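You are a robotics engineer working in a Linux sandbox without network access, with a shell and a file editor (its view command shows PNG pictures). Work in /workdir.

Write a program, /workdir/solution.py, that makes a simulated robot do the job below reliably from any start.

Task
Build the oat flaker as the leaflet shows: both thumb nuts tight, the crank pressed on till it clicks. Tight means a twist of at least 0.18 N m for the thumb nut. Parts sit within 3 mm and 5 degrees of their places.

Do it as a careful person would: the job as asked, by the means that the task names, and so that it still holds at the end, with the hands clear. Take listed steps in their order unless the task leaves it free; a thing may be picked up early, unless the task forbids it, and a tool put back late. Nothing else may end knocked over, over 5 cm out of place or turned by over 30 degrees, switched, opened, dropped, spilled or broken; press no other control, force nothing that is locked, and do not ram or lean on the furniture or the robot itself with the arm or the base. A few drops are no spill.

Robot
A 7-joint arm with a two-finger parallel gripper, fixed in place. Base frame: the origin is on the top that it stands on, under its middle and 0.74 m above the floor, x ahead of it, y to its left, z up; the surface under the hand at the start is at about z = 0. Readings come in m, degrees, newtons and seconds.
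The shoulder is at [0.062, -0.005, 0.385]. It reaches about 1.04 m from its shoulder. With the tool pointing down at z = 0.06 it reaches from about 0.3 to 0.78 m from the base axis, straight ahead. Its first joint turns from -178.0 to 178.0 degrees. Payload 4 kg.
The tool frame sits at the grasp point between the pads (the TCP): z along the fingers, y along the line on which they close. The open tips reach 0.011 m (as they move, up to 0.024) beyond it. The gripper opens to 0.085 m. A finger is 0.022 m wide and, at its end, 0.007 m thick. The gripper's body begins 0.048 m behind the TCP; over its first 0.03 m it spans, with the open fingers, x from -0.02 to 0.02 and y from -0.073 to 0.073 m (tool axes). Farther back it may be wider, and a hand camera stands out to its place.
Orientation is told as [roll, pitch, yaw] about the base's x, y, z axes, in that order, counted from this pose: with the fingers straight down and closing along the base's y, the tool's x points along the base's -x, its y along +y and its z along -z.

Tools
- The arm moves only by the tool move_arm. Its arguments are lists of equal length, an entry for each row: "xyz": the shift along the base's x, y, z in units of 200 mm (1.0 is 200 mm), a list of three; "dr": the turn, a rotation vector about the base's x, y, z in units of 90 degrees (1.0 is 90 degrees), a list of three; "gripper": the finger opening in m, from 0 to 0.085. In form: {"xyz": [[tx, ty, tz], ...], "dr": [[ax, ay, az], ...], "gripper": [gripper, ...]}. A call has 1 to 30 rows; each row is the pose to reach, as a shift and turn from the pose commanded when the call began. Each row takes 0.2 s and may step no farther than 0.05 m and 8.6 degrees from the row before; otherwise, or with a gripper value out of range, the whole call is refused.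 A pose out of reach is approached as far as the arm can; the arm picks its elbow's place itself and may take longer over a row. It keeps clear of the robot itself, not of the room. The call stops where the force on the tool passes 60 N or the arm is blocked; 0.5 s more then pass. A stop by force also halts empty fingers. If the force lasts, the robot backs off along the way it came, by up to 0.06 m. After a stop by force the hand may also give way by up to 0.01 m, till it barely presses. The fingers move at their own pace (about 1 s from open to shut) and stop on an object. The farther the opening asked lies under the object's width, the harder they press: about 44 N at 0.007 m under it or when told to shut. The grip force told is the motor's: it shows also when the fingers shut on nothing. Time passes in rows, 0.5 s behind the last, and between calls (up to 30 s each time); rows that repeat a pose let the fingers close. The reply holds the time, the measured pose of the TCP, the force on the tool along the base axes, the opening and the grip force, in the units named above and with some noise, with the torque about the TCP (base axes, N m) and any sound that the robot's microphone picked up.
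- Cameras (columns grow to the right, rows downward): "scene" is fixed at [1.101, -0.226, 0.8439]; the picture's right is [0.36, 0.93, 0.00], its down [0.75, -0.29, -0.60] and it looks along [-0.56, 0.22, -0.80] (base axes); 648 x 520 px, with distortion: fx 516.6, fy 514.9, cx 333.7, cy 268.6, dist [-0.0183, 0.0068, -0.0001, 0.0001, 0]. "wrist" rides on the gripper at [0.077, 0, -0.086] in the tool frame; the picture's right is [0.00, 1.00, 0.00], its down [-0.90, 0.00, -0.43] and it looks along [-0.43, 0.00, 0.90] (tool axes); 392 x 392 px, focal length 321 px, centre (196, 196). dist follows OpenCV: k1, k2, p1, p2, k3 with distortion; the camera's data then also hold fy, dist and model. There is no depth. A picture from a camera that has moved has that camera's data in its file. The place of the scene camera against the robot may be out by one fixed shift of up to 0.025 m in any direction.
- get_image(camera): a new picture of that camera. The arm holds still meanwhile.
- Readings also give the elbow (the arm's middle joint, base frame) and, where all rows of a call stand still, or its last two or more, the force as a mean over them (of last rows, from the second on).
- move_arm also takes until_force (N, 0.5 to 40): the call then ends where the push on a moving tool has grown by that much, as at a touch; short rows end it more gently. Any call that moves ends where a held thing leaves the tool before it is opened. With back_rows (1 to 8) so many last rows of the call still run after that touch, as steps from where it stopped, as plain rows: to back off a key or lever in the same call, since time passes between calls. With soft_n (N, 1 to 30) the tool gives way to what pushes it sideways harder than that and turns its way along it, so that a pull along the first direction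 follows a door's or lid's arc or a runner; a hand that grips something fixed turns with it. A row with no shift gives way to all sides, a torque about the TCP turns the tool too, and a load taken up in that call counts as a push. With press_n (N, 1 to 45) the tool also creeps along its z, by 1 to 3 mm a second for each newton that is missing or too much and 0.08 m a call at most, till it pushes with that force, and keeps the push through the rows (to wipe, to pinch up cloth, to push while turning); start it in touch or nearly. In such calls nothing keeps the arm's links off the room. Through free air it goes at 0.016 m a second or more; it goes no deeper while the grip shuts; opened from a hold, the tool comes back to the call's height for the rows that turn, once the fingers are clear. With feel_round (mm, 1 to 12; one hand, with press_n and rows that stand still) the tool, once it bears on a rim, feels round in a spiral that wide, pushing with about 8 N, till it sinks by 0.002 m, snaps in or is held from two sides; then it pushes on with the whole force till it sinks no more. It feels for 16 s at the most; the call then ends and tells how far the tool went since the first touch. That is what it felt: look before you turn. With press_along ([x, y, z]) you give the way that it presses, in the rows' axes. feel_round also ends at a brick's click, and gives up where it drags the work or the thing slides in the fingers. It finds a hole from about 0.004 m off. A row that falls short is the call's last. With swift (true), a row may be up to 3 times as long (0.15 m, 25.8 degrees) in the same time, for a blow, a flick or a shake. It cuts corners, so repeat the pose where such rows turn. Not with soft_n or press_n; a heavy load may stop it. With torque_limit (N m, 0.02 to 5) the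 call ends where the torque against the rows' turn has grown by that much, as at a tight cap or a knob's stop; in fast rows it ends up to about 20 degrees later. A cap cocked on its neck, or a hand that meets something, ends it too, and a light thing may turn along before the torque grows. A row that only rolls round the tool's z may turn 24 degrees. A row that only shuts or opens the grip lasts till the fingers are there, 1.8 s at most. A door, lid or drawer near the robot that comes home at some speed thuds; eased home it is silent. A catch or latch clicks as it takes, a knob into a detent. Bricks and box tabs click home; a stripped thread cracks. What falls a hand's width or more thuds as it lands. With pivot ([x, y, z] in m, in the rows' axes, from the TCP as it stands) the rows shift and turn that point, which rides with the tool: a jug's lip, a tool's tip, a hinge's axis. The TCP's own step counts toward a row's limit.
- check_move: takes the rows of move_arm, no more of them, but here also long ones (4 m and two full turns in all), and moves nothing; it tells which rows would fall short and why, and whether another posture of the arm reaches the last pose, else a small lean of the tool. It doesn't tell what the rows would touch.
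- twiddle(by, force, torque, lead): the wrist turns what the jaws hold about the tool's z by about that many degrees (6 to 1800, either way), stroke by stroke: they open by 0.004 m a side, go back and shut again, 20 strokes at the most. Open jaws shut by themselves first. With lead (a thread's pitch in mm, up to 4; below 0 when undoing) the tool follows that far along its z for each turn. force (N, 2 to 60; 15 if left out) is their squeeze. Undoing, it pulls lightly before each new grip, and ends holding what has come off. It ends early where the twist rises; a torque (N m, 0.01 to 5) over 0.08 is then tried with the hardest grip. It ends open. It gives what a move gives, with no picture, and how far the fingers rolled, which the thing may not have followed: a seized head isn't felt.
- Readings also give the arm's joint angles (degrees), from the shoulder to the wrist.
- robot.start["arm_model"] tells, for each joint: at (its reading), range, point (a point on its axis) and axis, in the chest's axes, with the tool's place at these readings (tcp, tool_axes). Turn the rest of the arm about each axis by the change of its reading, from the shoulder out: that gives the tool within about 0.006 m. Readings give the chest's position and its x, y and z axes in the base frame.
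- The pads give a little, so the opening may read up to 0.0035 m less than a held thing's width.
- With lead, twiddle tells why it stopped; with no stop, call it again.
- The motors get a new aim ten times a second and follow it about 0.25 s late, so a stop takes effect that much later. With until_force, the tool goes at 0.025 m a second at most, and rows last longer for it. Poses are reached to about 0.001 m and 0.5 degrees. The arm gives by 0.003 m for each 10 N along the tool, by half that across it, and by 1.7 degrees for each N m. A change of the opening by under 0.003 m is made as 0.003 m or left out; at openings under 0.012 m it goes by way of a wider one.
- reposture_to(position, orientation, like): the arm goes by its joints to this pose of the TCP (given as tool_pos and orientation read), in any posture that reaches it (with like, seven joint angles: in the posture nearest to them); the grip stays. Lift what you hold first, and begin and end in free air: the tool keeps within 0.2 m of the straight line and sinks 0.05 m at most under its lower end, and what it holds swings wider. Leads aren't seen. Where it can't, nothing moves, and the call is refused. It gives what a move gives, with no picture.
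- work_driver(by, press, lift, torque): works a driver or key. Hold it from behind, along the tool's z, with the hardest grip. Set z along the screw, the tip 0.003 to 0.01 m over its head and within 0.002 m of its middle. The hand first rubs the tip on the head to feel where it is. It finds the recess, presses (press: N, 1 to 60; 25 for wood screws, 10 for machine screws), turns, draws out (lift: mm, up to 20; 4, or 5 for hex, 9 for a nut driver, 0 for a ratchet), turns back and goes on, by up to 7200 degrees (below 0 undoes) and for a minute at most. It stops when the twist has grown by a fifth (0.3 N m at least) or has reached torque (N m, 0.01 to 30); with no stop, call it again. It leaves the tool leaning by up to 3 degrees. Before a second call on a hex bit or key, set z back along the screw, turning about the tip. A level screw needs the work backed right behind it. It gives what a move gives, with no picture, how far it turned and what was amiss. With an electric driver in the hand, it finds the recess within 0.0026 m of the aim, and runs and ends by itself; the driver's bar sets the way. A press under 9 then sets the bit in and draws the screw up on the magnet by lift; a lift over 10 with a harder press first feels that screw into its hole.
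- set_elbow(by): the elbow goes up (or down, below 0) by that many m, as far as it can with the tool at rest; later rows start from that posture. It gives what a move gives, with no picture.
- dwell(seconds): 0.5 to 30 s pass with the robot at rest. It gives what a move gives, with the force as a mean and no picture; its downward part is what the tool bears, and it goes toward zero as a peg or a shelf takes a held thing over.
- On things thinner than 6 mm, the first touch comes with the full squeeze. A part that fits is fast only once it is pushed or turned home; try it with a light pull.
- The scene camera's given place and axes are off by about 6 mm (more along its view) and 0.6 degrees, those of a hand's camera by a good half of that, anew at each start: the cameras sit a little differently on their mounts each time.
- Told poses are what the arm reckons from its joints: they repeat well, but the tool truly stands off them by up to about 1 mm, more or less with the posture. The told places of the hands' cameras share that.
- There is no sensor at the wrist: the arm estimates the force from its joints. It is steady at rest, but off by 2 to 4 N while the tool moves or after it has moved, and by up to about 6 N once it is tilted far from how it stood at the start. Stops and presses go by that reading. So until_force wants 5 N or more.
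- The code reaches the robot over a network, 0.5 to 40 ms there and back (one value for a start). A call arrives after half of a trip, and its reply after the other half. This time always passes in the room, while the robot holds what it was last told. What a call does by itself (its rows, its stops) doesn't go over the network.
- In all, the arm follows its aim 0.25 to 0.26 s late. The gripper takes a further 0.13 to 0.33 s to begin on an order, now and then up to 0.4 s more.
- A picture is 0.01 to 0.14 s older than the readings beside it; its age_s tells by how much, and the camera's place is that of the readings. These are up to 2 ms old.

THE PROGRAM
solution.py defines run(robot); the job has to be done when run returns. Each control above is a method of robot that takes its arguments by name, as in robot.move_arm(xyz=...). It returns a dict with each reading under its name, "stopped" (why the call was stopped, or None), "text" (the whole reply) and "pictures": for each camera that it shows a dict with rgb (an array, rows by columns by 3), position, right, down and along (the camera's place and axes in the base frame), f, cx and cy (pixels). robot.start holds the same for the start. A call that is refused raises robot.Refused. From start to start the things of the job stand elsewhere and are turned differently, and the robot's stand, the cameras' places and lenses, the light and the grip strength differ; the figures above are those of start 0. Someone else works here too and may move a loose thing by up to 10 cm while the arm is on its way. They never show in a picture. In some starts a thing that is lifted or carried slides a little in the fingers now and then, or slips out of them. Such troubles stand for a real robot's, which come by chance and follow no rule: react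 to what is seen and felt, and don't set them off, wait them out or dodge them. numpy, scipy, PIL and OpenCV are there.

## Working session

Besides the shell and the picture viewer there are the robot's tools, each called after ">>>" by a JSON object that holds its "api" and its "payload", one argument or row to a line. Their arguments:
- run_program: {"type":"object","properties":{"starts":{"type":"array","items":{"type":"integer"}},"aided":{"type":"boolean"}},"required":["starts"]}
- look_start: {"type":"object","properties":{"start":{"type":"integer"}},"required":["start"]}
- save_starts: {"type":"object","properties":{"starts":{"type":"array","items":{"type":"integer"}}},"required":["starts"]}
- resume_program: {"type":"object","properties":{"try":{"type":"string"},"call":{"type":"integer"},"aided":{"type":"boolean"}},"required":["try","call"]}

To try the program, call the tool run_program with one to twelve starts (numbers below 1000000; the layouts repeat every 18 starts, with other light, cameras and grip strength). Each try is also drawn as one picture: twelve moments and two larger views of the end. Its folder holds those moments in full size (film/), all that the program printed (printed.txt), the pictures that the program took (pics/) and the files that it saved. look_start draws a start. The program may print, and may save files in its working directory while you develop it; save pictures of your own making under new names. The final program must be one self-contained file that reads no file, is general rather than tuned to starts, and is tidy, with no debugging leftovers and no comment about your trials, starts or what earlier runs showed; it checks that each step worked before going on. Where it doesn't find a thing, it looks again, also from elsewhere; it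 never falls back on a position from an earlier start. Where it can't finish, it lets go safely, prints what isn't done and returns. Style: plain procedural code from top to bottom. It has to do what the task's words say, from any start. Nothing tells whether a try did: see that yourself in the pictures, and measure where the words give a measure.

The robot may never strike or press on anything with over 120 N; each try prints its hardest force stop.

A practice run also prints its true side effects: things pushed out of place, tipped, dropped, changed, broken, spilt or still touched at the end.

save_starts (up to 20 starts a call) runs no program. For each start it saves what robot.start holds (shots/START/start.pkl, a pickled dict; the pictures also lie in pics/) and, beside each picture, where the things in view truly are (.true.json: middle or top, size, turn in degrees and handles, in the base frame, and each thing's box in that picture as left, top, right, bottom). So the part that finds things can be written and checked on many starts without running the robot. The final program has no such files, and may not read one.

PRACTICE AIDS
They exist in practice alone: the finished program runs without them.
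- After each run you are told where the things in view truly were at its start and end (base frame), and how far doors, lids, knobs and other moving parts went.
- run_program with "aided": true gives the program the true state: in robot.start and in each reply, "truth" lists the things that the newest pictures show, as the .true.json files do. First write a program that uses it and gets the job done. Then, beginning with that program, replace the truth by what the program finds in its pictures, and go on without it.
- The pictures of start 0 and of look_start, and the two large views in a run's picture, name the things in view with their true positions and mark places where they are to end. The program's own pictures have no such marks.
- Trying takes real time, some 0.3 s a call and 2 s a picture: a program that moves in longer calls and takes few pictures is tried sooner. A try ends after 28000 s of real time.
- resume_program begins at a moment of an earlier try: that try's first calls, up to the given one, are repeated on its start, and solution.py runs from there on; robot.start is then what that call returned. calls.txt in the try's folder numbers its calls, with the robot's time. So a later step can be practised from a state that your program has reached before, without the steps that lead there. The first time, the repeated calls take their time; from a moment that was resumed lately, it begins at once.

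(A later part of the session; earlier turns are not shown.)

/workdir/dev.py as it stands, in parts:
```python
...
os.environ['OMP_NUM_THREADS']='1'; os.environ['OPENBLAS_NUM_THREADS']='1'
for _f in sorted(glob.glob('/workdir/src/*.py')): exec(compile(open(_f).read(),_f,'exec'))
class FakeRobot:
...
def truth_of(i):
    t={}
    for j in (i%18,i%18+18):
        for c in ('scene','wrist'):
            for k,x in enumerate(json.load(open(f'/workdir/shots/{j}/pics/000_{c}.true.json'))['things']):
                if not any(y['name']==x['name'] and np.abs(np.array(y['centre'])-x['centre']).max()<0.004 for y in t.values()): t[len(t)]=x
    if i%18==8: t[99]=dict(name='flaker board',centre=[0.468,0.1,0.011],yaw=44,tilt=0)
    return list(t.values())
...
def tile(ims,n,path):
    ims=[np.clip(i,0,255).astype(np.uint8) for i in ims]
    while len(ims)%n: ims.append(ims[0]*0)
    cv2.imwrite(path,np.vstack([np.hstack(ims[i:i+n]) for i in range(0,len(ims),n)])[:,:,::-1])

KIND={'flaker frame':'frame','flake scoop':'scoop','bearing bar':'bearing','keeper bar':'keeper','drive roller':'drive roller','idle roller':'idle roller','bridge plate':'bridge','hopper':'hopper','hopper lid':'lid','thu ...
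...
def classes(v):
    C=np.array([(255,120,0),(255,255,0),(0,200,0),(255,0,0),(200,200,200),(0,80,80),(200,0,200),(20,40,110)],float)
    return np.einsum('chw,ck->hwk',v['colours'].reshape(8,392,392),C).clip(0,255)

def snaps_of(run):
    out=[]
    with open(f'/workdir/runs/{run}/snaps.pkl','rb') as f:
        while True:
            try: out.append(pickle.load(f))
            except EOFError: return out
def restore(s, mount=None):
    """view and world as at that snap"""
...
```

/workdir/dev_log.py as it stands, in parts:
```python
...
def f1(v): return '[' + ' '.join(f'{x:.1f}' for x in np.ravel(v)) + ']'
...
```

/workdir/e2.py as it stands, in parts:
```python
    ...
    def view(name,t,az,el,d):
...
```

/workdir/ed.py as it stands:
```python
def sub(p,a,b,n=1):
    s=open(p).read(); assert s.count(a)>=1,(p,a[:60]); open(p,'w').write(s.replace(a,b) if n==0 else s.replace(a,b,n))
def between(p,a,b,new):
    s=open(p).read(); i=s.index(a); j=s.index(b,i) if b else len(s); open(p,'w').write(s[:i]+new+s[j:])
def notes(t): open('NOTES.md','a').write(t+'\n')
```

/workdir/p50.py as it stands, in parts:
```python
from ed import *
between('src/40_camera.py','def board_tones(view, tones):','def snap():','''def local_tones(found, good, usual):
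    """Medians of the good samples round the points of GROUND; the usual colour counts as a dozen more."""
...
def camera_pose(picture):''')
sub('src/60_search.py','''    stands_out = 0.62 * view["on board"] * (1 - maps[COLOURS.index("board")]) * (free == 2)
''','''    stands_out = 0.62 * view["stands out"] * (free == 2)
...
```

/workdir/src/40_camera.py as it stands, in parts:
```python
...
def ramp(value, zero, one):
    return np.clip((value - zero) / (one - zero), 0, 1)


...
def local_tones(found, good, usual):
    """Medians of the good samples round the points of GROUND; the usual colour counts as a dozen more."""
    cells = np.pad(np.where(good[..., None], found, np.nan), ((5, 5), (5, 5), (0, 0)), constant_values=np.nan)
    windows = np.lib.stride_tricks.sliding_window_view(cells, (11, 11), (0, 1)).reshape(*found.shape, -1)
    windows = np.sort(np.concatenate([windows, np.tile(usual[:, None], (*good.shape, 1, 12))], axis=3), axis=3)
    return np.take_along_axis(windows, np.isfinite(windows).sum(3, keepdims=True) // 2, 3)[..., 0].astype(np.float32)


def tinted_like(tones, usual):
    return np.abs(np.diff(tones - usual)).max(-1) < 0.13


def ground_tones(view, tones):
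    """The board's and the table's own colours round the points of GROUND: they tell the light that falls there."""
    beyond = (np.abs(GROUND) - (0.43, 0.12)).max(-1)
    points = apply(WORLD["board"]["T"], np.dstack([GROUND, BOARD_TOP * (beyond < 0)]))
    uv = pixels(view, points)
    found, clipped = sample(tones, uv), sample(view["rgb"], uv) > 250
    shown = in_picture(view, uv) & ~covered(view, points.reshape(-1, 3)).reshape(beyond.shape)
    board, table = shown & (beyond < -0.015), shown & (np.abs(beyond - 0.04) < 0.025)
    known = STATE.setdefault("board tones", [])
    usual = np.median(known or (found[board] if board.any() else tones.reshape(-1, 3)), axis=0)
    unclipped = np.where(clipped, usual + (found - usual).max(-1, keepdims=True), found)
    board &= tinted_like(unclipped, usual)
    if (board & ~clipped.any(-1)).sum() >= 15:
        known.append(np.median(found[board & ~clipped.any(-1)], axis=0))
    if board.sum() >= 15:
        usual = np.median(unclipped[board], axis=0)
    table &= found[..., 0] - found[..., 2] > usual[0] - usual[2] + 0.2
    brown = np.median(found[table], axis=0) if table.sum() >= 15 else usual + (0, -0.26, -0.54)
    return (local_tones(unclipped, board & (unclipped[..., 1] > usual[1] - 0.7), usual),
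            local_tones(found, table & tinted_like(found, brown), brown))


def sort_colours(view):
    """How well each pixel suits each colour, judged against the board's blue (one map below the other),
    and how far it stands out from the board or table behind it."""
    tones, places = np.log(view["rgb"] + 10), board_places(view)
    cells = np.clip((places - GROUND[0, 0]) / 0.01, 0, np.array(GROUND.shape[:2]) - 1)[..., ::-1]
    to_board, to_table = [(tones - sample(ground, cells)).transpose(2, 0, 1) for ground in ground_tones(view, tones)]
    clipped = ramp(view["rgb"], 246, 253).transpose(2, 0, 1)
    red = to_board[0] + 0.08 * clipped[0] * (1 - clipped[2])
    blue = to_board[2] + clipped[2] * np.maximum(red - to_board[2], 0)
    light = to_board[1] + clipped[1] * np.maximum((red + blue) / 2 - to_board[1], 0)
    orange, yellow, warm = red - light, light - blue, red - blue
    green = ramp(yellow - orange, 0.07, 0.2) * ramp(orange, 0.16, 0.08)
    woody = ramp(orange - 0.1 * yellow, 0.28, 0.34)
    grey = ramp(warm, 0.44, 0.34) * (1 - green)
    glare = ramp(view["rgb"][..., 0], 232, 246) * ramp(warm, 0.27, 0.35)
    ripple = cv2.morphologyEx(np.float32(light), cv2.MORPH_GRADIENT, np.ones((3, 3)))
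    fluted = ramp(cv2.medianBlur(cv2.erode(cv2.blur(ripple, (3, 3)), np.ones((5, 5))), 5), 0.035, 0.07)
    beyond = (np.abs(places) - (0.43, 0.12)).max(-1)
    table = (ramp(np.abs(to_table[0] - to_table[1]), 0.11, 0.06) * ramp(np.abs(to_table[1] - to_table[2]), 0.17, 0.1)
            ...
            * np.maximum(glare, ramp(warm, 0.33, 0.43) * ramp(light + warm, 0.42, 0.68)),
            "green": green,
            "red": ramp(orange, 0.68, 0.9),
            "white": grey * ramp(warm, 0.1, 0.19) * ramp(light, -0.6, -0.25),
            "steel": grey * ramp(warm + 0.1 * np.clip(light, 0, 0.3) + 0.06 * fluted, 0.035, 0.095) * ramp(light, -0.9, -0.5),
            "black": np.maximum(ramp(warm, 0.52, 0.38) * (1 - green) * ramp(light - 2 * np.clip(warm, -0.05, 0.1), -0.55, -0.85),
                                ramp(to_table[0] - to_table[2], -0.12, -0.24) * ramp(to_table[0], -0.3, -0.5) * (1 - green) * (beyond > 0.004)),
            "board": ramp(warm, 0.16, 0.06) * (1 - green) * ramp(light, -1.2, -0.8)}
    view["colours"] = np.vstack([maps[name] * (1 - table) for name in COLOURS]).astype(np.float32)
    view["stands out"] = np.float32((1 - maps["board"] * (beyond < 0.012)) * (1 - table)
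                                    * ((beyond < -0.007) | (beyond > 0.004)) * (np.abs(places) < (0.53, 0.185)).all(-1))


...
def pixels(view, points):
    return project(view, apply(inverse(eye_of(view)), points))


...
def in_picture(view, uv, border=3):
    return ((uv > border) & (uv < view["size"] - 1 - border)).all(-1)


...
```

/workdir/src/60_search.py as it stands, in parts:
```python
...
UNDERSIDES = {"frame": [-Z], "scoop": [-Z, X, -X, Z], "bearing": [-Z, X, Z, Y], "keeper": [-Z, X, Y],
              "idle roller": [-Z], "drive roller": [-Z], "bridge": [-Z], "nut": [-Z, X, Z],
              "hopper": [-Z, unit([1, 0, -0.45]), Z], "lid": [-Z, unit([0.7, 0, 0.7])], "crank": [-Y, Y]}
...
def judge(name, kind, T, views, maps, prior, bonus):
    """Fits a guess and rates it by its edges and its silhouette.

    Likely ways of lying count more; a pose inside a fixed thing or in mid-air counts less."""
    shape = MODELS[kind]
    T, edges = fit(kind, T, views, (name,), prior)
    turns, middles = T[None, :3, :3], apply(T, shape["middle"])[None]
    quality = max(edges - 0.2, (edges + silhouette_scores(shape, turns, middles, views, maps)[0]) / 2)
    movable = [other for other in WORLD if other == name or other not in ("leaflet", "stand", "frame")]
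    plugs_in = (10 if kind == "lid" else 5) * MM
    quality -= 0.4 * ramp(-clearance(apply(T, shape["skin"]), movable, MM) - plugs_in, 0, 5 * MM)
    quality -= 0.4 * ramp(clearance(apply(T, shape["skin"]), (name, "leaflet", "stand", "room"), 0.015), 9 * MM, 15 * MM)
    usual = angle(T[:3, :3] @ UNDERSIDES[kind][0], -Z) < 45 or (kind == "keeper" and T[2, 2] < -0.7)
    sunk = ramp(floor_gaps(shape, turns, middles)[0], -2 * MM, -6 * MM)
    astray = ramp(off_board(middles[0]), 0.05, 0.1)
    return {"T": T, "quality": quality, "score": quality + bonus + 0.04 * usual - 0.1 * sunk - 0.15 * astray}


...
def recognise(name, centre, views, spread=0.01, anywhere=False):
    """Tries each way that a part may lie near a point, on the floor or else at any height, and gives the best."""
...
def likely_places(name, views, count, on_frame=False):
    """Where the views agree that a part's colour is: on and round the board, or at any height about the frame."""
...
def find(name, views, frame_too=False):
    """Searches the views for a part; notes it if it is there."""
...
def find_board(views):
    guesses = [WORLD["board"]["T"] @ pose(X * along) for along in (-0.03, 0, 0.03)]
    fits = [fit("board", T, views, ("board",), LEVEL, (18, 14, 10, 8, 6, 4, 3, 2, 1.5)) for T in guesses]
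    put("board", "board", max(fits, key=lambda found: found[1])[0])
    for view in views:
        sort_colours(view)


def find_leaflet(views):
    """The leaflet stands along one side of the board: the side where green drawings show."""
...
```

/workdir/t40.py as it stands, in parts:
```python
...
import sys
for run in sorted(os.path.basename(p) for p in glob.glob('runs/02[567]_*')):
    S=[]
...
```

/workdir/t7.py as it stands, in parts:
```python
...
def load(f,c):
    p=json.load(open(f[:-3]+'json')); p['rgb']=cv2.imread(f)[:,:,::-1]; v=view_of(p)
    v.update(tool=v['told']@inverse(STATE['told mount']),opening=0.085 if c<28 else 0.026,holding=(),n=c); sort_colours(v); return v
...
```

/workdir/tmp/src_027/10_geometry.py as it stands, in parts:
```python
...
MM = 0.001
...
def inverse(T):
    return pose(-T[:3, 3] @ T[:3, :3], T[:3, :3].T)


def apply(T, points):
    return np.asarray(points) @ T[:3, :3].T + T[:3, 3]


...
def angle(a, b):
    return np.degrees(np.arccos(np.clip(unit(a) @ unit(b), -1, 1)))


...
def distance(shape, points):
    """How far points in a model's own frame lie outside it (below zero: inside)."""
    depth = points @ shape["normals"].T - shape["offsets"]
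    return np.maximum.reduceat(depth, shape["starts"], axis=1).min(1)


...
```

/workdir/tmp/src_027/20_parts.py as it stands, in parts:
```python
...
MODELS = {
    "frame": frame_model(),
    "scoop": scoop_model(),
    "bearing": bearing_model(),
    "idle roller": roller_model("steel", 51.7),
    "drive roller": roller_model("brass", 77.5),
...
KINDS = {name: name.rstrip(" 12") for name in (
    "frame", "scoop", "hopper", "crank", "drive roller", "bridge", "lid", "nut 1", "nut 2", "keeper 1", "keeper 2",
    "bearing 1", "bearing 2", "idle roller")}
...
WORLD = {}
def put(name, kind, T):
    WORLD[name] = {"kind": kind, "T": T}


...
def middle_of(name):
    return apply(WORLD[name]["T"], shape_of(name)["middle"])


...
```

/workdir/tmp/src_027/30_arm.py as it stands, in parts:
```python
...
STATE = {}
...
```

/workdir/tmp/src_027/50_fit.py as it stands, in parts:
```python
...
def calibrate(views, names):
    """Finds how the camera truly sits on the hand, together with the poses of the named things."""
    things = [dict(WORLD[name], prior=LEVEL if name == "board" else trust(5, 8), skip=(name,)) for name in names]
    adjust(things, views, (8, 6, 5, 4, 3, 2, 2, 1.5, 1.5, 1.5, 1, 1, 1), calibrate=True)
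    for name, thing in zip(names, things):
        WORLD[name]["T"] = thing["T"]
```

View /workdir/tmp/v.png

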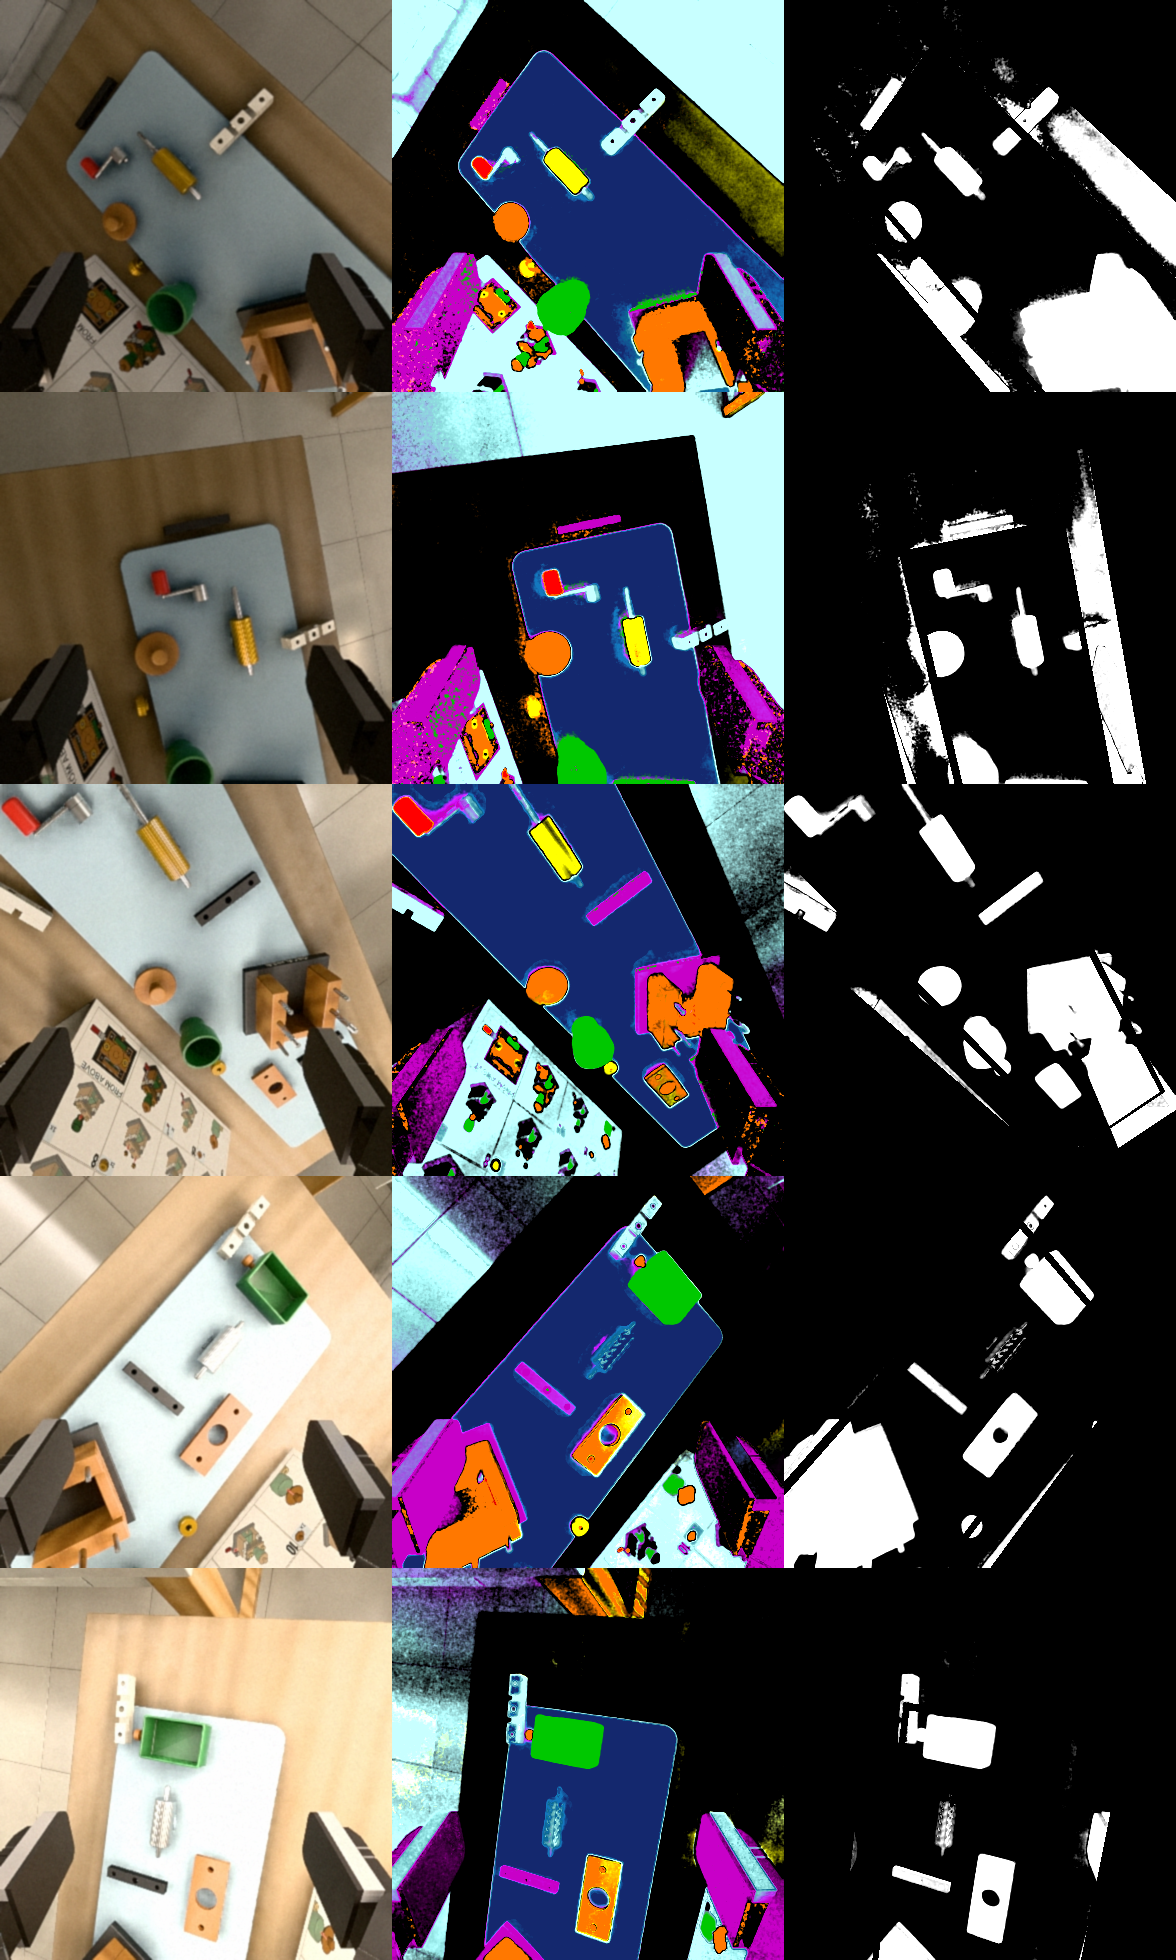

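```bash
cd /workdir && cat > p51.py <<'E'
from ed import *
sub('src/40_camera.py','''def tinted_like(tones, usual):
    return np.abs(np.diff(tones - usual)).max(-1) < 0.13


''','')
sub('src/40_camera.py','board &= tinted_like(unclipped, usual)','board &= np.abs(np.diff(unclipped - usual)).max(-1) < 0.13')
sub('src/40_camera.py','''    return (local_tones(unclipped, board & (unclipped[..., 1] > usual[1] - 0.7), usual),
            local_tones(found, table & tinted_like(found, brown), brown))
''','''    return local_tones(unclipped, board & (unclipped[..., 1] > usual[1] - 0.7), usual), local_tones(found, table, brown)
''')
sub('src/60_search.py','''    usual = angle(T[:3, :3] @ UNDERSIDES''','''    if "frame" in WORLD and kind not in ("frame", "lid"):
        core = np.vstack([(s["corners"] + s["corners"].mean(0)) / 2 for s in shape["solids"]])
        core = np.vstack([(core + np.roll(core, k, 0)) / 2 for k in (0, 2, 5)]) if kind == "keeper" else core
        buried = distance(MODELS["frame"], apply(inverse(WORLD["frame"]["T"]) @ T, core)) < -MM
        quality -= 0.4 * ramp(buried.mean(), 0.5, 0.8)
    usual = angle(T[:3, :3] @ UNDERSIDES''')
E
python p51.py; cat t1.py; cat dev_log.py | head -60; ls runs/027_start59 | head -20; grep -n "def join" -A16 src/70_grips.py src/85_handling.py; grep -n "def check_seat" -A32 src/85_handling.py
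```

```text
exec(open('dev.py').read())
import sys
PARTS=list(KINDS.items())
def verdict(name,kind,tr,q):
    t=min([t for t in tr if KIND[t['name']]==kind],key=lambda t:np.linalg.norm(middle_of(name)-t['centre']))
    e=np.linalg.norm(middle_of(name)-t['centre'])*1e3; tilt=angle(WORLD[name]['T'][:3,2],Z)
    if kind=='keeper': tilt=min(tilt,180-tilt)
    bad=e>4 or (abs(tilt-t['tilt'])>7 and 'roller' not in kind and kind!='crank')
    if kind in('frame','scoop','drive roller'): bad|=angle(WORLD[name]['T'][:3,0],truth_pose(t)[:3,0])>8
    return f" {name[:3]}{q:.2f}"+(f"(**{e:.0f}mm {tilt:.0f}/{t['tilt']}**)" if bad else '')
for i in eval(sys.argv[1]):
    d=data_of(i); t0=time.time(); views=d['survey']
    tr=truth_of(i)
    find_board(views); find_leaflet(views)
    for n in ('frame','hopper','bridge','lid'): find(n,views)
    calibrate(views+d['frame'],[n for n in ('board','frame','hopper','bridge','lid') if n in WORLD]); t1=time.time()-t0
    m1=STATE['mount']
    msg=''
    for n in ('board','leaflet'):
        t=[t for t in tr if KIND[t['name']]==n]
        if t: msg+=f" {n} {np.linalg.norm(middle_of(n)[:2]-t[0]['centre'][:2])*1e3:.0f}mm"
    msg+='\n   '
    for name,kind in PARTS:
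        q=find(name,views+d['frame'] if name=='frame' else views)
        msg+=verdict(name,kind,tr,q) if name in WORLD else f' **{name} MISSING {q:.2f}**'
    calibrate(views+d['frame'],['board']+[n for n,_ in PARTS if n in WORLD])
    msg+='\n    close:'
    for t,vs in d['close']:
        kind=KIND[t['name']]; c=[n for n,k in PARTS if k==kind and n in WORLD]
        if not c: continue
        name=min(c,key=lambda n:np.linalg.norm(middle_of(n)-t['centre']))
        r=recognise(name,np.array(t['centre'])+0.003,vs,0.005); T,q=r['T'],r['quality']
        if T is not None: put(name,kind,T)
        msg+=verdict(name,kind,tr,q)
    print(i,f'{t1:.0f}s {time.time()-t0:.0f}s',np.round(difference(inverse(m1)@STATE['mount'],pose())*[57.3,57.3,57.3,1e3,1e3,1e3],1),msg,flush=True)
    pickle.dump((STATE['mount'],dict(WORLD)),open(f'tmp/w{i}.pkl','wb'))


import pickle, time, base64, zlib
_LOG = open('log.txt', 'w', buffering=1); _N = [0]; _D = [0]
STOP_AFTER = None
RESUME = None
def log(*a): print(f"{STATE.get('reply', {}).get('time_s', 0):.0f}s #{_N[0]}", *a, file=_LOG)
def f1(v): return '[' + ' '.join(f'{x:.1f}' for x in np.ravel(v)) + ']'
def d6(A, B, axes=np.eye(3)):
    d = difference(A, B); return f"turn{f1(np.degrees(d[:3] @ axes))} shift{f1(1e3 * d[3:] @ axes)}"
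_USUAL = ('text', 'time_s', 'tool_pos', 'orientation', 'contact_force', 'mean force', 'wrist_torque', 'width', 'gripper_force', 'joint angles', 'elbow', 'chest position', 'chest axes', 'pictures', 'truth', 'taken')
class Spy:
    def __init__(s, r): s.r = r; s.start = r.start; s.Refused = r.Refused
    def __getattr__(s, n):
        def call(**k):
            _N[0] += 1; before = tool() if 'reply' in STATE else None
            try: out = getattr(s.r, n)(**k)
            except s.r.Refused as e: _N[0] -= 1; log('REFUSED', n, str(e)[:40], f1(np.degrees(joints())), f1(k.get('like', [])), f1(1e3 * tool()[:3, 3]), f1(1e3 * np.array(k.get('position', [])))); raise
            other = {a: b for a, b in out.items() if not a.startswith(('stopped', 'joints allow')) and a not in _USUAL}
            if n not in ('move_arm', 'get_image', 'reposture_to'): log('  ', n, k, str(out.get('stopped'))[:70], other, 'w', out.get('width'), 'tq', out.get('wrist_torque'))
            elif out.get('stopped') or other or 'short' in out['text'] or 'press_n' in k:
                log('  ', n, 'stopped:', str(out.get('stopped'))[:62], 'F', out.get('contact_force'), 'w', out.get('width'), other)
            if 'press_n' in k or n == 'twiddle': log('     moved (tool axes)', d6(pose(out['tool_pos'], Rotation.from_euler('xyz', out['orientation'], degrees=True).as_matrix() @ TOOL_DOWN), before, before[:3, :3]))
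            if n == 'get_image': STATE['last picture'] = out['pictures'][k['camera']]
            if 'truth' in out: STATE['truth'] = out['truth']
            return out
        return call
def _save(view, tag, extra=()):
    K = 2
    im = cv2.resize(np.clip(view['rgb'], 0, 255).astype(np.uint8), None, fx=K, fy=K, interpolation=cv2.INTER_CUBIC)
    items = [(n, MODELS[t['kind']], t['T'], (255, 0, 255)) for n, t in WORLD.items() if n in KINDS] + [('h', s, T, (0, 255, 0)) for s, T in view['holding']]
    for name, sh, T, col in items:
        idx, c = outline(sh, T, view, (name, id(sh)) if name == 'h' else (name,))
        for u in (pixels(view, apply(T, sh['point'][idx])) + 0.5) * K - 0.5: cv2.circle(im, tuple(int(round(x)) for x in u), 1, col, -1)
    _D[0] += 1; cv2.imwrite(f'd{_N[0]:04d}_{_D[0] % 10}_{tag}.jpg', im[:, :, ::-1], [1, 85])
def _wrap(name, after):
    inner = globals()[name]
    def outer(*a, **k):
        ctx = {'grip': STATE.get('held') and STATE['held']['grip'], 'frame': WORLD.get('frame', {}).get('T'), 't': time.process_time(), 'W': {n: t['T'] for n, t in WORLD.items()}}
        out = inner(*a, **k); after(out, ctx, *a, **k); return out
    globals()[name] = outer
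_TRUE = {'frame': 'flaker frame', 'scoop': 'flake scoop', 'bearing': 'bearing bar', 'keeper': 'keeper bar', 'bridge': 'bridge plate', 'lid': 'hopper lid', 'nut': 'thumb nut', 'crank': 'crank handle'}
def _err(kind, T, axes=np.eye(3)):
    ts = [np.array(t['centre']) for t in STATE.get('truth', ()) if t['name'] == _TRUE.get(kind, kind)]
    m = apply(T, (BARE_FRAME if kind == 'frame' else MODELS[kind])['middle'])
    if not ts: return ''
    t = min((t for t in STATE['truth'] if t['name'] == _TRUE.get(kind, kind)), key=lambda t: np.linalg.norm(t['centre'] - m))
    return 'ERR' + f1(1e3 * (m - t['centre']) @ axes) + f" tilt {angle(T[:3, 0 if kind == 'crank' or 'roller' in kind else 2], Z):.0f}/{t['tilt']}" 
_wrap('see_grip', lambda q, c, v: (log(f"   grip q={q:.2f}", d6(STATE['held']['grip'], c['grip']), _err(STATE['held']['kind'], v['tool'] @ STATE['held']['grip'], v['tool'][:3, :3])), _save(v, 'grip')))
_wrap('see_frame', lambda ok, c, vs: (log('   frame', ok, d6(WORLD['frame']['T'], c['frame'], c['frame'][:3, :3]), _err('frame', WORLD['frame']['T'], vs[-1]['tool'][:3, :3])), len(vs) > 1 or _save(vs[-1], 'frame')))
_wrap('views_round', lambda vs, c, *a, **k: STATE.update({'last views': vs}))
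_wrap('recognise', lambda r, c, n, *a, **k: STATE.get('stocked') and log(f"   recognise {n} q={r['quality']:.2f}", (f1(1e3 * apply(r['T'], MODELS[KINDS[n]]['middle'])), f"up {f1(r['T'][2, :3] * 10)}") if r['T'] is not None else ''))
_wrap('which_way_round', lambda r, c, n, T, vs: log(f"   way round margin {r[1]:.2f} views {len(vs)} turned {gap(r[0], T)[1]:.0f} up {f1(r[0][2, :3] * 10)}"))
_wrap('locate', lambda ok, c, n: log('  locate', n, ok, d6(WORLD[n]['T'], c['W'][n]) if n in WORLD and n in c['W'] else '', _err(KINDS[n], WORLD[n]['T']) if n in WORLD else ''))
_wrap('plan_for', lambda p, c, n: log('  plan', n, p and f"cost {p['cost']:.1f} x{p['transfers']} w{p['hold']['width'] * 1e3:.0f} G{f1(1e3 * inverse(p['hold']['grip'])[:3, 3])} dir{f1(10 * p['hold']['grip'][2, :3])} tilts {angle(p['take']['tool'][:3, 2], -Z):.0f},{angle(p['leave']['tool'][:3, 2], -Z):.0f} open {p['take']['opening'] * 1e3:.0f}", f"{time.process_time() - c['t']:.0f}s"))
_wrap('take', lambda ok, c, n, p: log('  take', n, ok, 'w', width(), 'F', STATE['reply']['gripper_force']))
_wrap('travel', lambda ok, c, *a, **k: ok or log('   travel failed'))
_wrap('feel', lambda left, c, *a, **k: log(f"   feel left {left * 1e3:.1f} F", f1(force())))
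for _n in ('set_down', 'put_aside', 'bring_to_seat', 'let_go'): _wrap(_n, lambda ok, c, *a, _n=_n, **k: log('  ' + _n, ok))
def _seat(ok, c, n, home):
calls.txt
ck_0023_scoop.pkl
ck_0075_bearing1.pkl
ck_0111_bearing2.pkl
ck_0145_idleroller.pkl
ck_0174_driveroller.pkl
ck_0204_keeper1.pkl
ck_0238_keeper2.pkl
ck_0341_bridge.pkl
ck_0374_nut1.pkl
ck_0427_nut2.pkl
ck_0544_hopper.pkl
ck_0578_lid.pkl
ck_0607_crank.pkl
ck_0660_end.pkl
d0036_1_grip.jpg
d0055_2_grip.jpg
d0060_3_grip.jpg
d0060_4_frame.jpg
d0063_5_grip.jpg
src/70_grips.py:277:def join(name, home, T):
src/70_grips.py-278-    """Makes a seated part one with the frame's model; T is its pose in the frame's axes."""
src/70_grips.py-279-    STATE["seated"][name] = {"kind": KINDS[name], "home": home, "T": T}
src/70_grips.py-280-    WORLD.pop(name, None)
src/70_grips.py-281-    MODELS["frame"] = joined(MODELS["frame"], MODELS[KINDS[name]], T)
src/70_grips.py-282-
src/70_grips.py-283-
src/70_grips.py-284-def free_homes(kind):
src/70_grips.py-285-    """Where a kind of part belongs and none of its kind sits yet."""
src/70_grips.py-286-    places = {"scoop": [(0, -6, 15.5)], "bearing": [(-42, 0, 71.2), (42, 0, 71.2)], "idle roller": [(0, 15.5, 87.3)],
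src/70_grips.py-287-              "drive roller": [(0, -15.5, 87.3)], "keeper": [(-42, 0, 92.2), (42, 0, 92.2)], "bridge": [(0, 0, 104.2)],
src/70_grips.py-288-              "nut": [(-42, 0, 112.2), (42, 0, 112.2)], "hopper": [(0, 0, 105.2)], "lid": [(0, 0, 165.2)],
src/70_grips.py-289-              "crank": [(63, -15.5, 87.3)]}
src/70_grips.py-290-    taken = [part["home"][:2, 3] / MM for part in STATE["seated"].values() if part["kind"] == kind]
src/70_grips.py-291-    return [pose(np.array(place) * MM) for place in places[kind] if all(np.linalg.norm(at - place[:2]) > 5 for at in taken)]
src/70_grips.py-292-
src/70_grips.py-293-
186:def check_seat(name, home):
187-    """Looks, twice if in doubt, whether a part that was let go sits in its seat, and if so counts it to the frame."""
188-    kind = KINDS[name]
189-    aside, high, play = LEEWAY.get(kind, (3.5, 3.5, 0.4))
190-    for slants in ((35, 50), (20, 40, 55)):
191-        put(name, kind, WORLD["frame"]["T"] @ home)
192-        views = views_round(middle_of(name), 0.21, slants, (name,))
193-        if not (views and see_frame(views)):
194-            locate_frame()
195-            continue
196-        frame = WORLD["frame"]["T"]
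197-        if kind == "crank":
198-            guesses = [frame @ home @ pose(out * MM * X) @ turn(X, a)
199-                       for out in (0, 7) for a in (0, 15, -15, 35, -35, 60, -60, 90, -90)]
200-        else:
201-            guesses = [frame @ pose(above * MM * Z) @ home for above in (0, 5, 9, 20, 30, 41)]
202-        T, quality = max((fit(kind, guess, views, (name,), trust(3, 3) + spin_lock(kind, guess)) for guess in guesses),
203-                         key=lambda found: found[1] - 0.05 * (gap(found[0], guesses[0])[0] > 3 * MM))
204-        put(name, kind, T)
205-        off = difference(inverse(frame) @ T, home)[3:] / MM
206-        askew = angle(T[:3, 0], frame[:3, 0]) if kind == "crank" else gap(T, frame @ home)[1]
207-        misfit = max(np.hypot(*off[:2]) / aside, abs(off[2]) / high, askew / (8 if kind in ("nut", "crank") else 4))
208-        if quality > 0.45 and misfit < 1:
209-            join(name, home, shifted(home, np.clip(off, -np.array(play), play) * (MM, MM, 0)))
210-            return True
211-        if quality > 0.6 and misfit > 1.7:
212-            break
213-    return False
```

```bash
cd /workdir && cat > p52.py <<'E'
from ed import *
between('src/60_search.py','''    if "frame" in WORLD and kind not in ("frame", "lid"):''','''    usual = angle(''','''    if "frame" in WORLD and kind != "frame":
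        core = np.vstack([(s["corners"] + s["corners"].mean(0)) / 2 for s in shape["solids"]])
        buried = distance(MODELS["frame"], apply(inverse(WORLD["frame"]["T"]) @ T, core)) < -MM
        quality -= 0.4 * ramp(buried.mean(), 0.45, 0.7)
''')
E
python p52.py; cat > t42.py <<'E'
"""survey detection on recorded runs: python t42.py 0|1 [runs...]"""
import sys
exec(open('dev.py').read().replace("/workdir/src/", os.environ.get('SRC','/workdir/src')+'/') if (os:=__import__('os')) else '')
def verdict(name,kind,tr,q):
    t=min([t for t in tr if KIND[t['name']]==kind],key=lambda t:np.linalg.norm(middle_of(name)-t['centre']))
    e=np.linalg.norm(middle_of(name)-t['centre'])*1e3
    return f" {name}:{q:.2f}**{e:.0f}mm**" if e>6 else f" {name}:{q:.2f}" if q<0.6 else ''
runs=sys.argv[2:] or sorted(os.path.basename(p) for p in glob.glob('runs/02[567]_*'))
for run in runs[int(sys.argv[1])::2]:
    S=[]
    with open(f'runs/{run}/snaps.pkl','rb') as f:
        while len(S)<11: S.append(pickle.load(f))
    t0=time.time(); STATE.pop('board tones',None); n=sum('unknown' in s['world'] for s in S)
    V=[restore(dict(s,world=S[0]['world'],mount=S[0]['mount'],seated={},held=None)) for s in S[:n]]
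    del WORLD['unknown']; find_board(V); put('room','room',WORLD['board']['T']); find_leaflet(V)
    large=['frame','hopper','bridge','lid']
    for name in large: find(name,V)
    C=[restore(dict(s,world=dict(WORLD),mount=STATE['mount'],seated={},held=None)) for s in S[n:n+4]]
    calibrate(V+C,[x for x in ['board']+large if x in WORLD])
    tr=truth_of(int(run[9:])); msg=''; qs=[]
    for name,kind in KINDS.items():
        q=find(name,V+C if name=='frame' else V); qs.append(q)
        msg+=verdict(name,kind,tr,q) if name in WORLD else f' **{name} MISSING {q:.2f}**'
    print(run[:3]+'_'+run[9:],f'{time.time()-t0:.0f}s mean {np.mean(qs):.3f}',msg,flush=True)
E
(python t42.py 0 > tmp/new0.txt 2>&1 &  python t42.py 1 > tmp/new1.txt 2>&1; wait); sort tmp/new0.txt tmp/new1.txt
```

```text
Still running in the background as job /tmp/bash_jobs.1000/0cb0a173ba52 (pid 14507).
```

```bash
cd /workdir && sort tmp/new0.txt tmp/new1.txt; cat lg.sh; for r in 54 56 57 58 60 63 65 67 68 70; do echo "== $r: $(tail -1 runs/027_start$r/log.txt | cut -c1-60)"; grep -c "" runs/027_start$r/log.txt; grep -E "False|travel failed|plan .* None|drag|INSTALL.*[2-9]" runs/027_start$r/log.txt | cut -c1-130 | head -12; done
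```

```text
025_0 44s mean 0.844 
025_1 34s mean 0.908 
025_10 40s mean 0.871  bridge:0.85**6mm**
025_11 37s mean 0.890 
025_13 39s mean 0.872  nut 2:0.65**7mm**
025_16 45s mean 0.874 
025_2 33s mean 0.892 
025_3 37s mean 0.900  nut 2:0.75**8mm**
025_5 32s mean 0.874 
025_6 41s mean 0.883 
025_7 34s mean 0.889 
025_8 30s mean 0.915 
026_38 34s mean 0.919 
026_40 40s mean 0.878 
026_41 33s mean 0.892 
026_42 33s mean 0.895 
026_45 40s mean 0.884 
026_46 40s mean 0.887 
026_47 44s mean 0.897 
026_48 40s mean 0.879 
026_49 34s mean 0.866  bridge:0.85**8mm**
026_50 32s mean 0.881 
026_52 43s mean 0.851  **nut 2 MISSING 0.39** bearing 2:0.60**139mm**
026_53 27s mean 0.919 
027_54 37s mean 0.900 
027_56 33s mean 0.909 
027_57 51s mean 0.842  nut 2:0.69**9mm**
027_58 30s mean 0.907 
027_59 67s mean 0.851 
027_60 31s mean 0.907 
027_63 35s mean 0.910 
027_65 36s mean 0.906 
027_66 35s mean 0.895 
027_67 59s mean 0.818  bridge:0.90**7mm** keeper 2:0.48**190mm** bearing 2:0.50**310mm**
027_68 36s mean 0.859 
027_70 38s mean 0.885 
# lg.sh run pattern-from [lines]
cut -c1-${W:-160} runs/$1/log.txt | sed 's/stopped: stopped in //; s/the force on the tool changed by as much as */touch /; s/it sank and bears again, or is held from two/sank/' | awk -v p="$2" '$0~p{f=1} f' | grep -v "${V:-let_go\|bring_to_seat True\|INSTALLED\|zzzz}" | head -${3:-60}
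== 54: 1514s #694    feel left 1.1 F [0.0 1.3 -0.5]
437
138s #68   bring_to_seat False
261s #147 INSTALL bearing 2
372s #204 INSTALLED bearing 2
518s #301 INSTALL keeper 2
580s #336 INSTALLED keeper 2
602s #351    travel failed
602s #351   bring_to_seat False
636s #375   take bridge False w 0.0624 F 0.0
660s #388   take bridge False w 0.0627 F 0.0
695s #407    travel failed
695s #407   bring_to_seat False
736s #429   take bridge False w 0.0616 F 0.1
== 56: 1464s #618    feel left 0.5 F [1.9 -0.5 -1.0]
401
274s #144 INSTALL bearing 2
345s #184 INSTALLED bearing 2
485s #259   take keeper 1 False w 0.03 F 0.1
546s #294 INSTALL keeper 2
571s #308   take keeper 2 False w 0.03 F 0.0
627s #341 INSTALLED keeper 2
938s #425 INSTALL nut 2
1247s #503 INSTALLED nut 2
== 57: 1890s #799    feel left 0.7 F [0.3 -0.5 -1.0]
692
164s #66   check_seat scoop False turn[-0.0 -1.1 -0.5] shift[2.3 0.8 0.2]  ERR[-2.0 -0.7 -0.7] tilt 1/0
282s #133 INSTALL bearing 2
327s #157    travel failed
327s #157    travel failed
399s #196 INSTALLED bearing 2
445s #223   bring_to_seat False
618s #335 INSTALL keeper 2
632s #342   take keeper 2 False w 0.0299 F 0.0
679s #377 INSTALLED keeper 2
700s #390   take bridge False w 0.0621 F 0.0
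1025s #485 INSTALL nut 2
1071s #501    travel failed
== 58: 1589s #655    feel left 0.9 F [0.2 1.5 -1.4]
427
179s #84   bring_to_seat False
330s #169 INSTALL bearing 2
350s #179   take bearing 2 False w 0.03 F 0.0
415s #219 INSTALLED bearing 2
574s #318 INSTALL keeper 2
627s #349 INSTALLED keeper 2
954s #439 INSTALL nut 2
1236s #494 INSTALLED nut 2
1441s #597   take crank False w 0.0335 F 0.0
1470s #607   take crank False w 0.0335 F 0.1
== 60: 1360s #567    feel left 0.5 F [-0.6 -0.2 0.5]
346
248s #124 INSTALL bearing 2
304s #159 INSTALLED bearing 2
406s #220   plan keeper 1 None 4s
433s #227   drag True
505s #262 INSTALL keeper 2
558s #294 INSTALLED keeper 2
862s #378 INSTALL nut 2
1171s #452 INSTALLED nut 2
== 63: 1597s #724    feel left 0.8 F [-0.4 0.5 -1.0]
453
192s #90 INSTALL bearing 2
237s #123 INSTALLED bearing 2
401s #219 INSTALL keeper 2
455s #251 INSTALLED keeper 2
526s #299    travel failed
526s #299   bring_to_seat False
814s #366 INSTALL nut 2
860s #398   take nut 2 False w 0.0402 F 0.1
932s #440    travel failed
932s #440   set_down False
1045s #504    travel failed
1045s #504   bring_to_seat False
== 65: 1545s #629    feel left 0.7 F [1.3 -0.6 -1.6]
417
244s #117 INSTALL bearing 2
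303s #151 INSTALLED bearing 2
477s #251 INSTALL keeper 2
573s #297   check_seat keeper 2 False turn[5.6 6.5 0.5] shift[-0.4 0.4 7.3]  ERR[0.2 -1.0 0.1] tilt 9/9
630s #332 INSTALLED keeper 2
959s #422 INSTALL nut 2
1385s #534 INSTALLED nut 2
== 67: 1408s #586    feel left 0.9 F [-0.2 0.6 -1.2]
372
219s #110 INSTALL bearing 2
288s #143 INSTALLED bearing 2
429s #234 INSTALL keeper 2
436s #238   plan keeper 2 None 4s
459s #244   drag True
497s #272 INSTALLED keeper 2
520s #285   take bridge False w 0.0619 F 0.1
897s #404 INSTALL nut 2
1222s #482 INSTALLED nut 2
1340s #554   take crank False w 0.0338 F 0.2
== 68: 1344s #556    feel left 1.4 F [0.8 1.4 -3.0]
370
211s #111 INSTALL bearing 2
272s #146 INSTALLED bearing 2
435s #244 INSTALL keeper 2
527s #286 INSTALLED keeper 2
859s #381 INSTALL nut 2
1137s #437 INSTALLED nut 2
== 70: 1667s #714    feel left 0.9 F [-1.6 -1.3 -3.6]
450
282s #148 INSTALL bearing 2
332s #181 INSTALLED bearing 2
484s #278 INSTALL keeper 2
547s #315 INSTALLED keeper 2
881s #402 INSTALL nut 2
1332s #545 INSTALLED nut 2
1492s #634   take crank False w 0.0339 F 0.1
1518s #643   take crank False w 0.0339 F 0.1
1548s #653   take crank False w 0.0339 F 0.0
1613s #682   take crank False w 0.0339 F 0.1
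```

```bash
cd /workdir && python - <<'E'
from ed import *
notes("after 027: ground_tones (board+table), unclipping, 'stands out', buried penalty in judge; t42.py 0|1 [runs] = survey regression on 36 recorded runs (11 min; SRC=tmp/src_027 for old)")
E
(SRC=/workdir/tmp/src_027 python t42.py 0 026_start52 & SRC=/workdir/tmp/src_027 python t42.py 0 027_start67; wait); cat > t43.py <<'E'
"""t43.py RUN kind... : survey views with the true places of these kinds marked"""
exec(open('dev.py').read())
import sys
run=sys.argv[1]; S=[]
with open(f'runs/{run}/snaps.pkl','rb') as f:
    while len(S)<14: S.append(pickle.load(f))
W=S[-1]; tr=[t for t in truth_of(int(run[9:])) if KIND[t['name']] in sys.argv[2:]]; ims=[]
for t in tr: print(t['name'],t['centre'],t['tilt'])
for s in S[:7]: restore(dict(s,world=W['world'],mount=W['mount'],seated={},held=None))
for t in tr:
    row=[]
    for s in S[:7]:
        v=restore(dict(s,world=W['world'],mount=W['mount'],seated={},held=None)); uv=pixels(v,np.array(t['centre']))
        if in_picture(v,uv,0):
            cut=lambda im: cv2.resize(cv2.getRectSubPix(np.float32(im),(90,90),tuple(map(float,uv))),(180,180))
            row.append(np.vstack([cut(v['rgb']),cut(classes(v))]))
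    ims+=(row+[np.zeros((360,180,3))]*5)[:4]
tile(ims,8,'tmp/v.png')
E
python t43.py 027_start67 keeper bearing; cp tmp/v.png tmp/v1.png; python t43.py 026_start52 nut bearing; python -c "
import cv2,numpy as np; cv2.imwrite('tmp/v.png',np.vstack([cv2.imread('tmp/v1.png'),cv2.imread('tmp/v.png')]))"
```

```text
026_52 25s mean 0.912 
027_67 36s mean 0.868 
bearing bar [0.526, -0.188, 0.025] 0
keeper bar [0.629, -0.317, 0.006] 0
bearing bar [0.464, 0.096, 0.025] 0
keeper bar [0.274, 0.083, 0.02] 0
bearing bar [0.644, 0.409, 0.025] 0
bearing bar [0.32, 0.353, 0.025] 0
thumb nut [0.863, 0.444, 0.007] 180
thumb nut [0.044, 0.341, 0.021] 0
```

View /workdir/tmp/v.png

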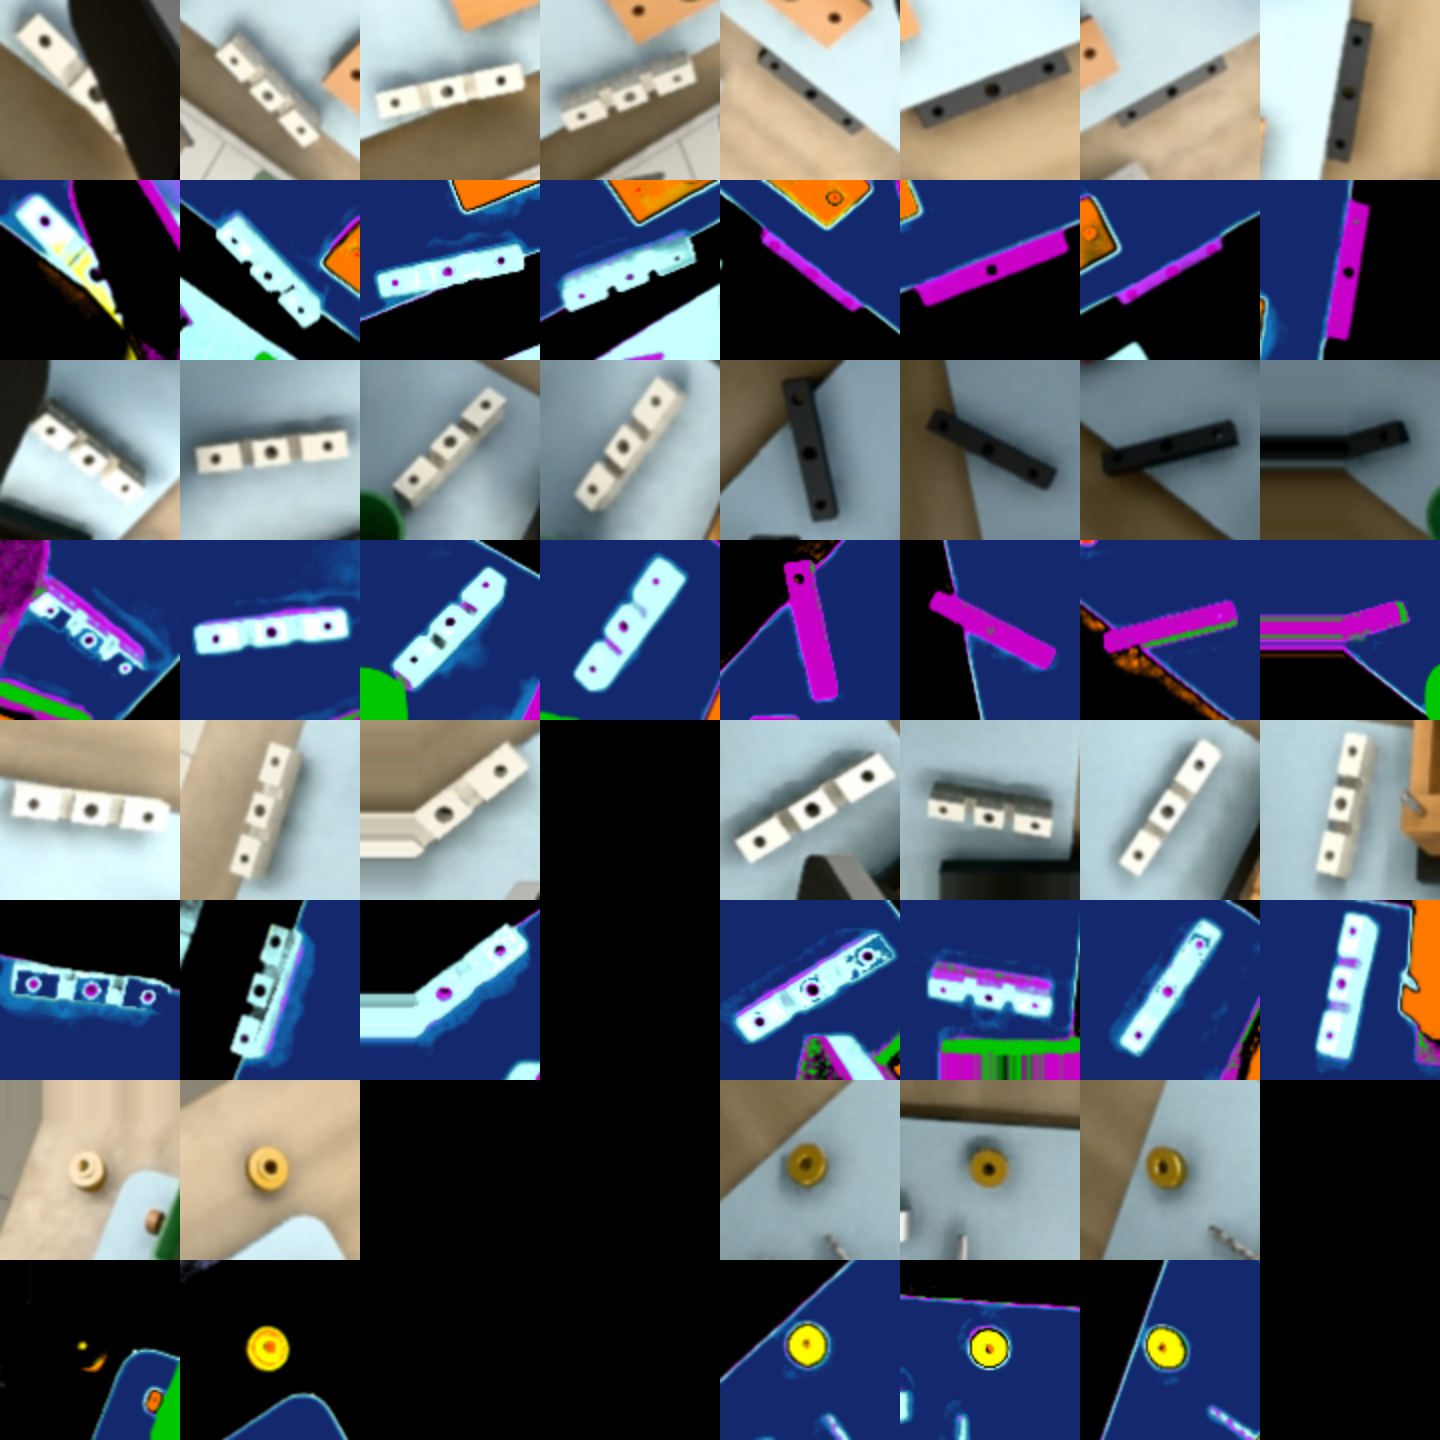

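```bash
cd /workdir && cat > p53.py <<'E'
from ed import *
sub('src/40_camera.py','''    clipped = ramp(view["rgb"], 246, 253).transpose(2, 0, 1)
    red = to_board[0] + 0.08 * clipped[0] * (1 - clipped[2])
    blue = to_board[2] + clipped[2] * np.maximum(red - to_board[2], 0)
    light = to_board[1] + clipped[1] * np.maximum((red + blue) / 2 - to_board[1], 0)
''','''    clipped = ramp(view["rgb"], 246, 253).transpose(2, 0, 1)
    red, light, blue = to_board + clipped * np.maximum(-to_board, 0)
    red += 0.08 * clipped[0] * (1 - clipped[2])
''')
sub('src/40_camera.py','maps[name] * (1 - table) for','maps[name] * (1 - 0.55 * table) for')
E
python p53.py; cat >> t42.py <<'E'
    if os.environ.get('DBG'):
        print('leaflet',f1(1e3*middle_of('leaflet')),[t['centre'] for t in tr if 'leaf' in t['name']])
        for name in os.environ['DBG'].split(','):
            WORLD.pop(name,None)
            for p in likely_places(name,V,8):
                r=recognise(name,p,V); print(name,f1(1e3*p),f"{r['quality']:.2f}")
E
(python t42.py 0 026_start52 026_start52 027_start66 & DBG="keeper 2,bearing 2" python t42.py 0 027_start67; wait)
```

```text
026_52 34s mean 0.910 
027_67 45s mean 0.813  keeper 2:0.48**190mm** **bearing 2 MISSING 0.37**
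leaflet [336.0 -244.9 132.5] [[0.34, -0.246, 0.133]]
keeper 2 [435.7 74.0 32.5] 0.47
keeper 2 [489.4 116.4 32.5] 0.48
keeper 2 [28.5 221.3 32.6] 0.00
keeper 2 [1046.4 -282.7 32.5] 0.00
keeper 2 [1080.4 -248.8 32.5] 0.00
keeper 2 [613.7 -296.6 32.5] 0.82
keeper 2 [647.6 -330.6 32.5] 0.82
keeper 2 [1040.8 -243.1 32.5] 0.00
bearing 2 [435.7 74.0 32.9] 0.89
bearing 2 [492.3 119.2 32.9] 0.89
bearing 2 [263.1 -53.2 32.9] 0.27
bearing 2 [333.8 -118.3 32.9] 0.23
bearing 2 [543.0 -310.7 32.9] 0.28
bearing 2 [772.2 14.4 32.9] 0.48
bearing 2 [492.1 -259.8 32.9] 0.45
bearing 2 [395.9 -174.9 32.9] 0.38
027_66 33s mean 0.898 
```

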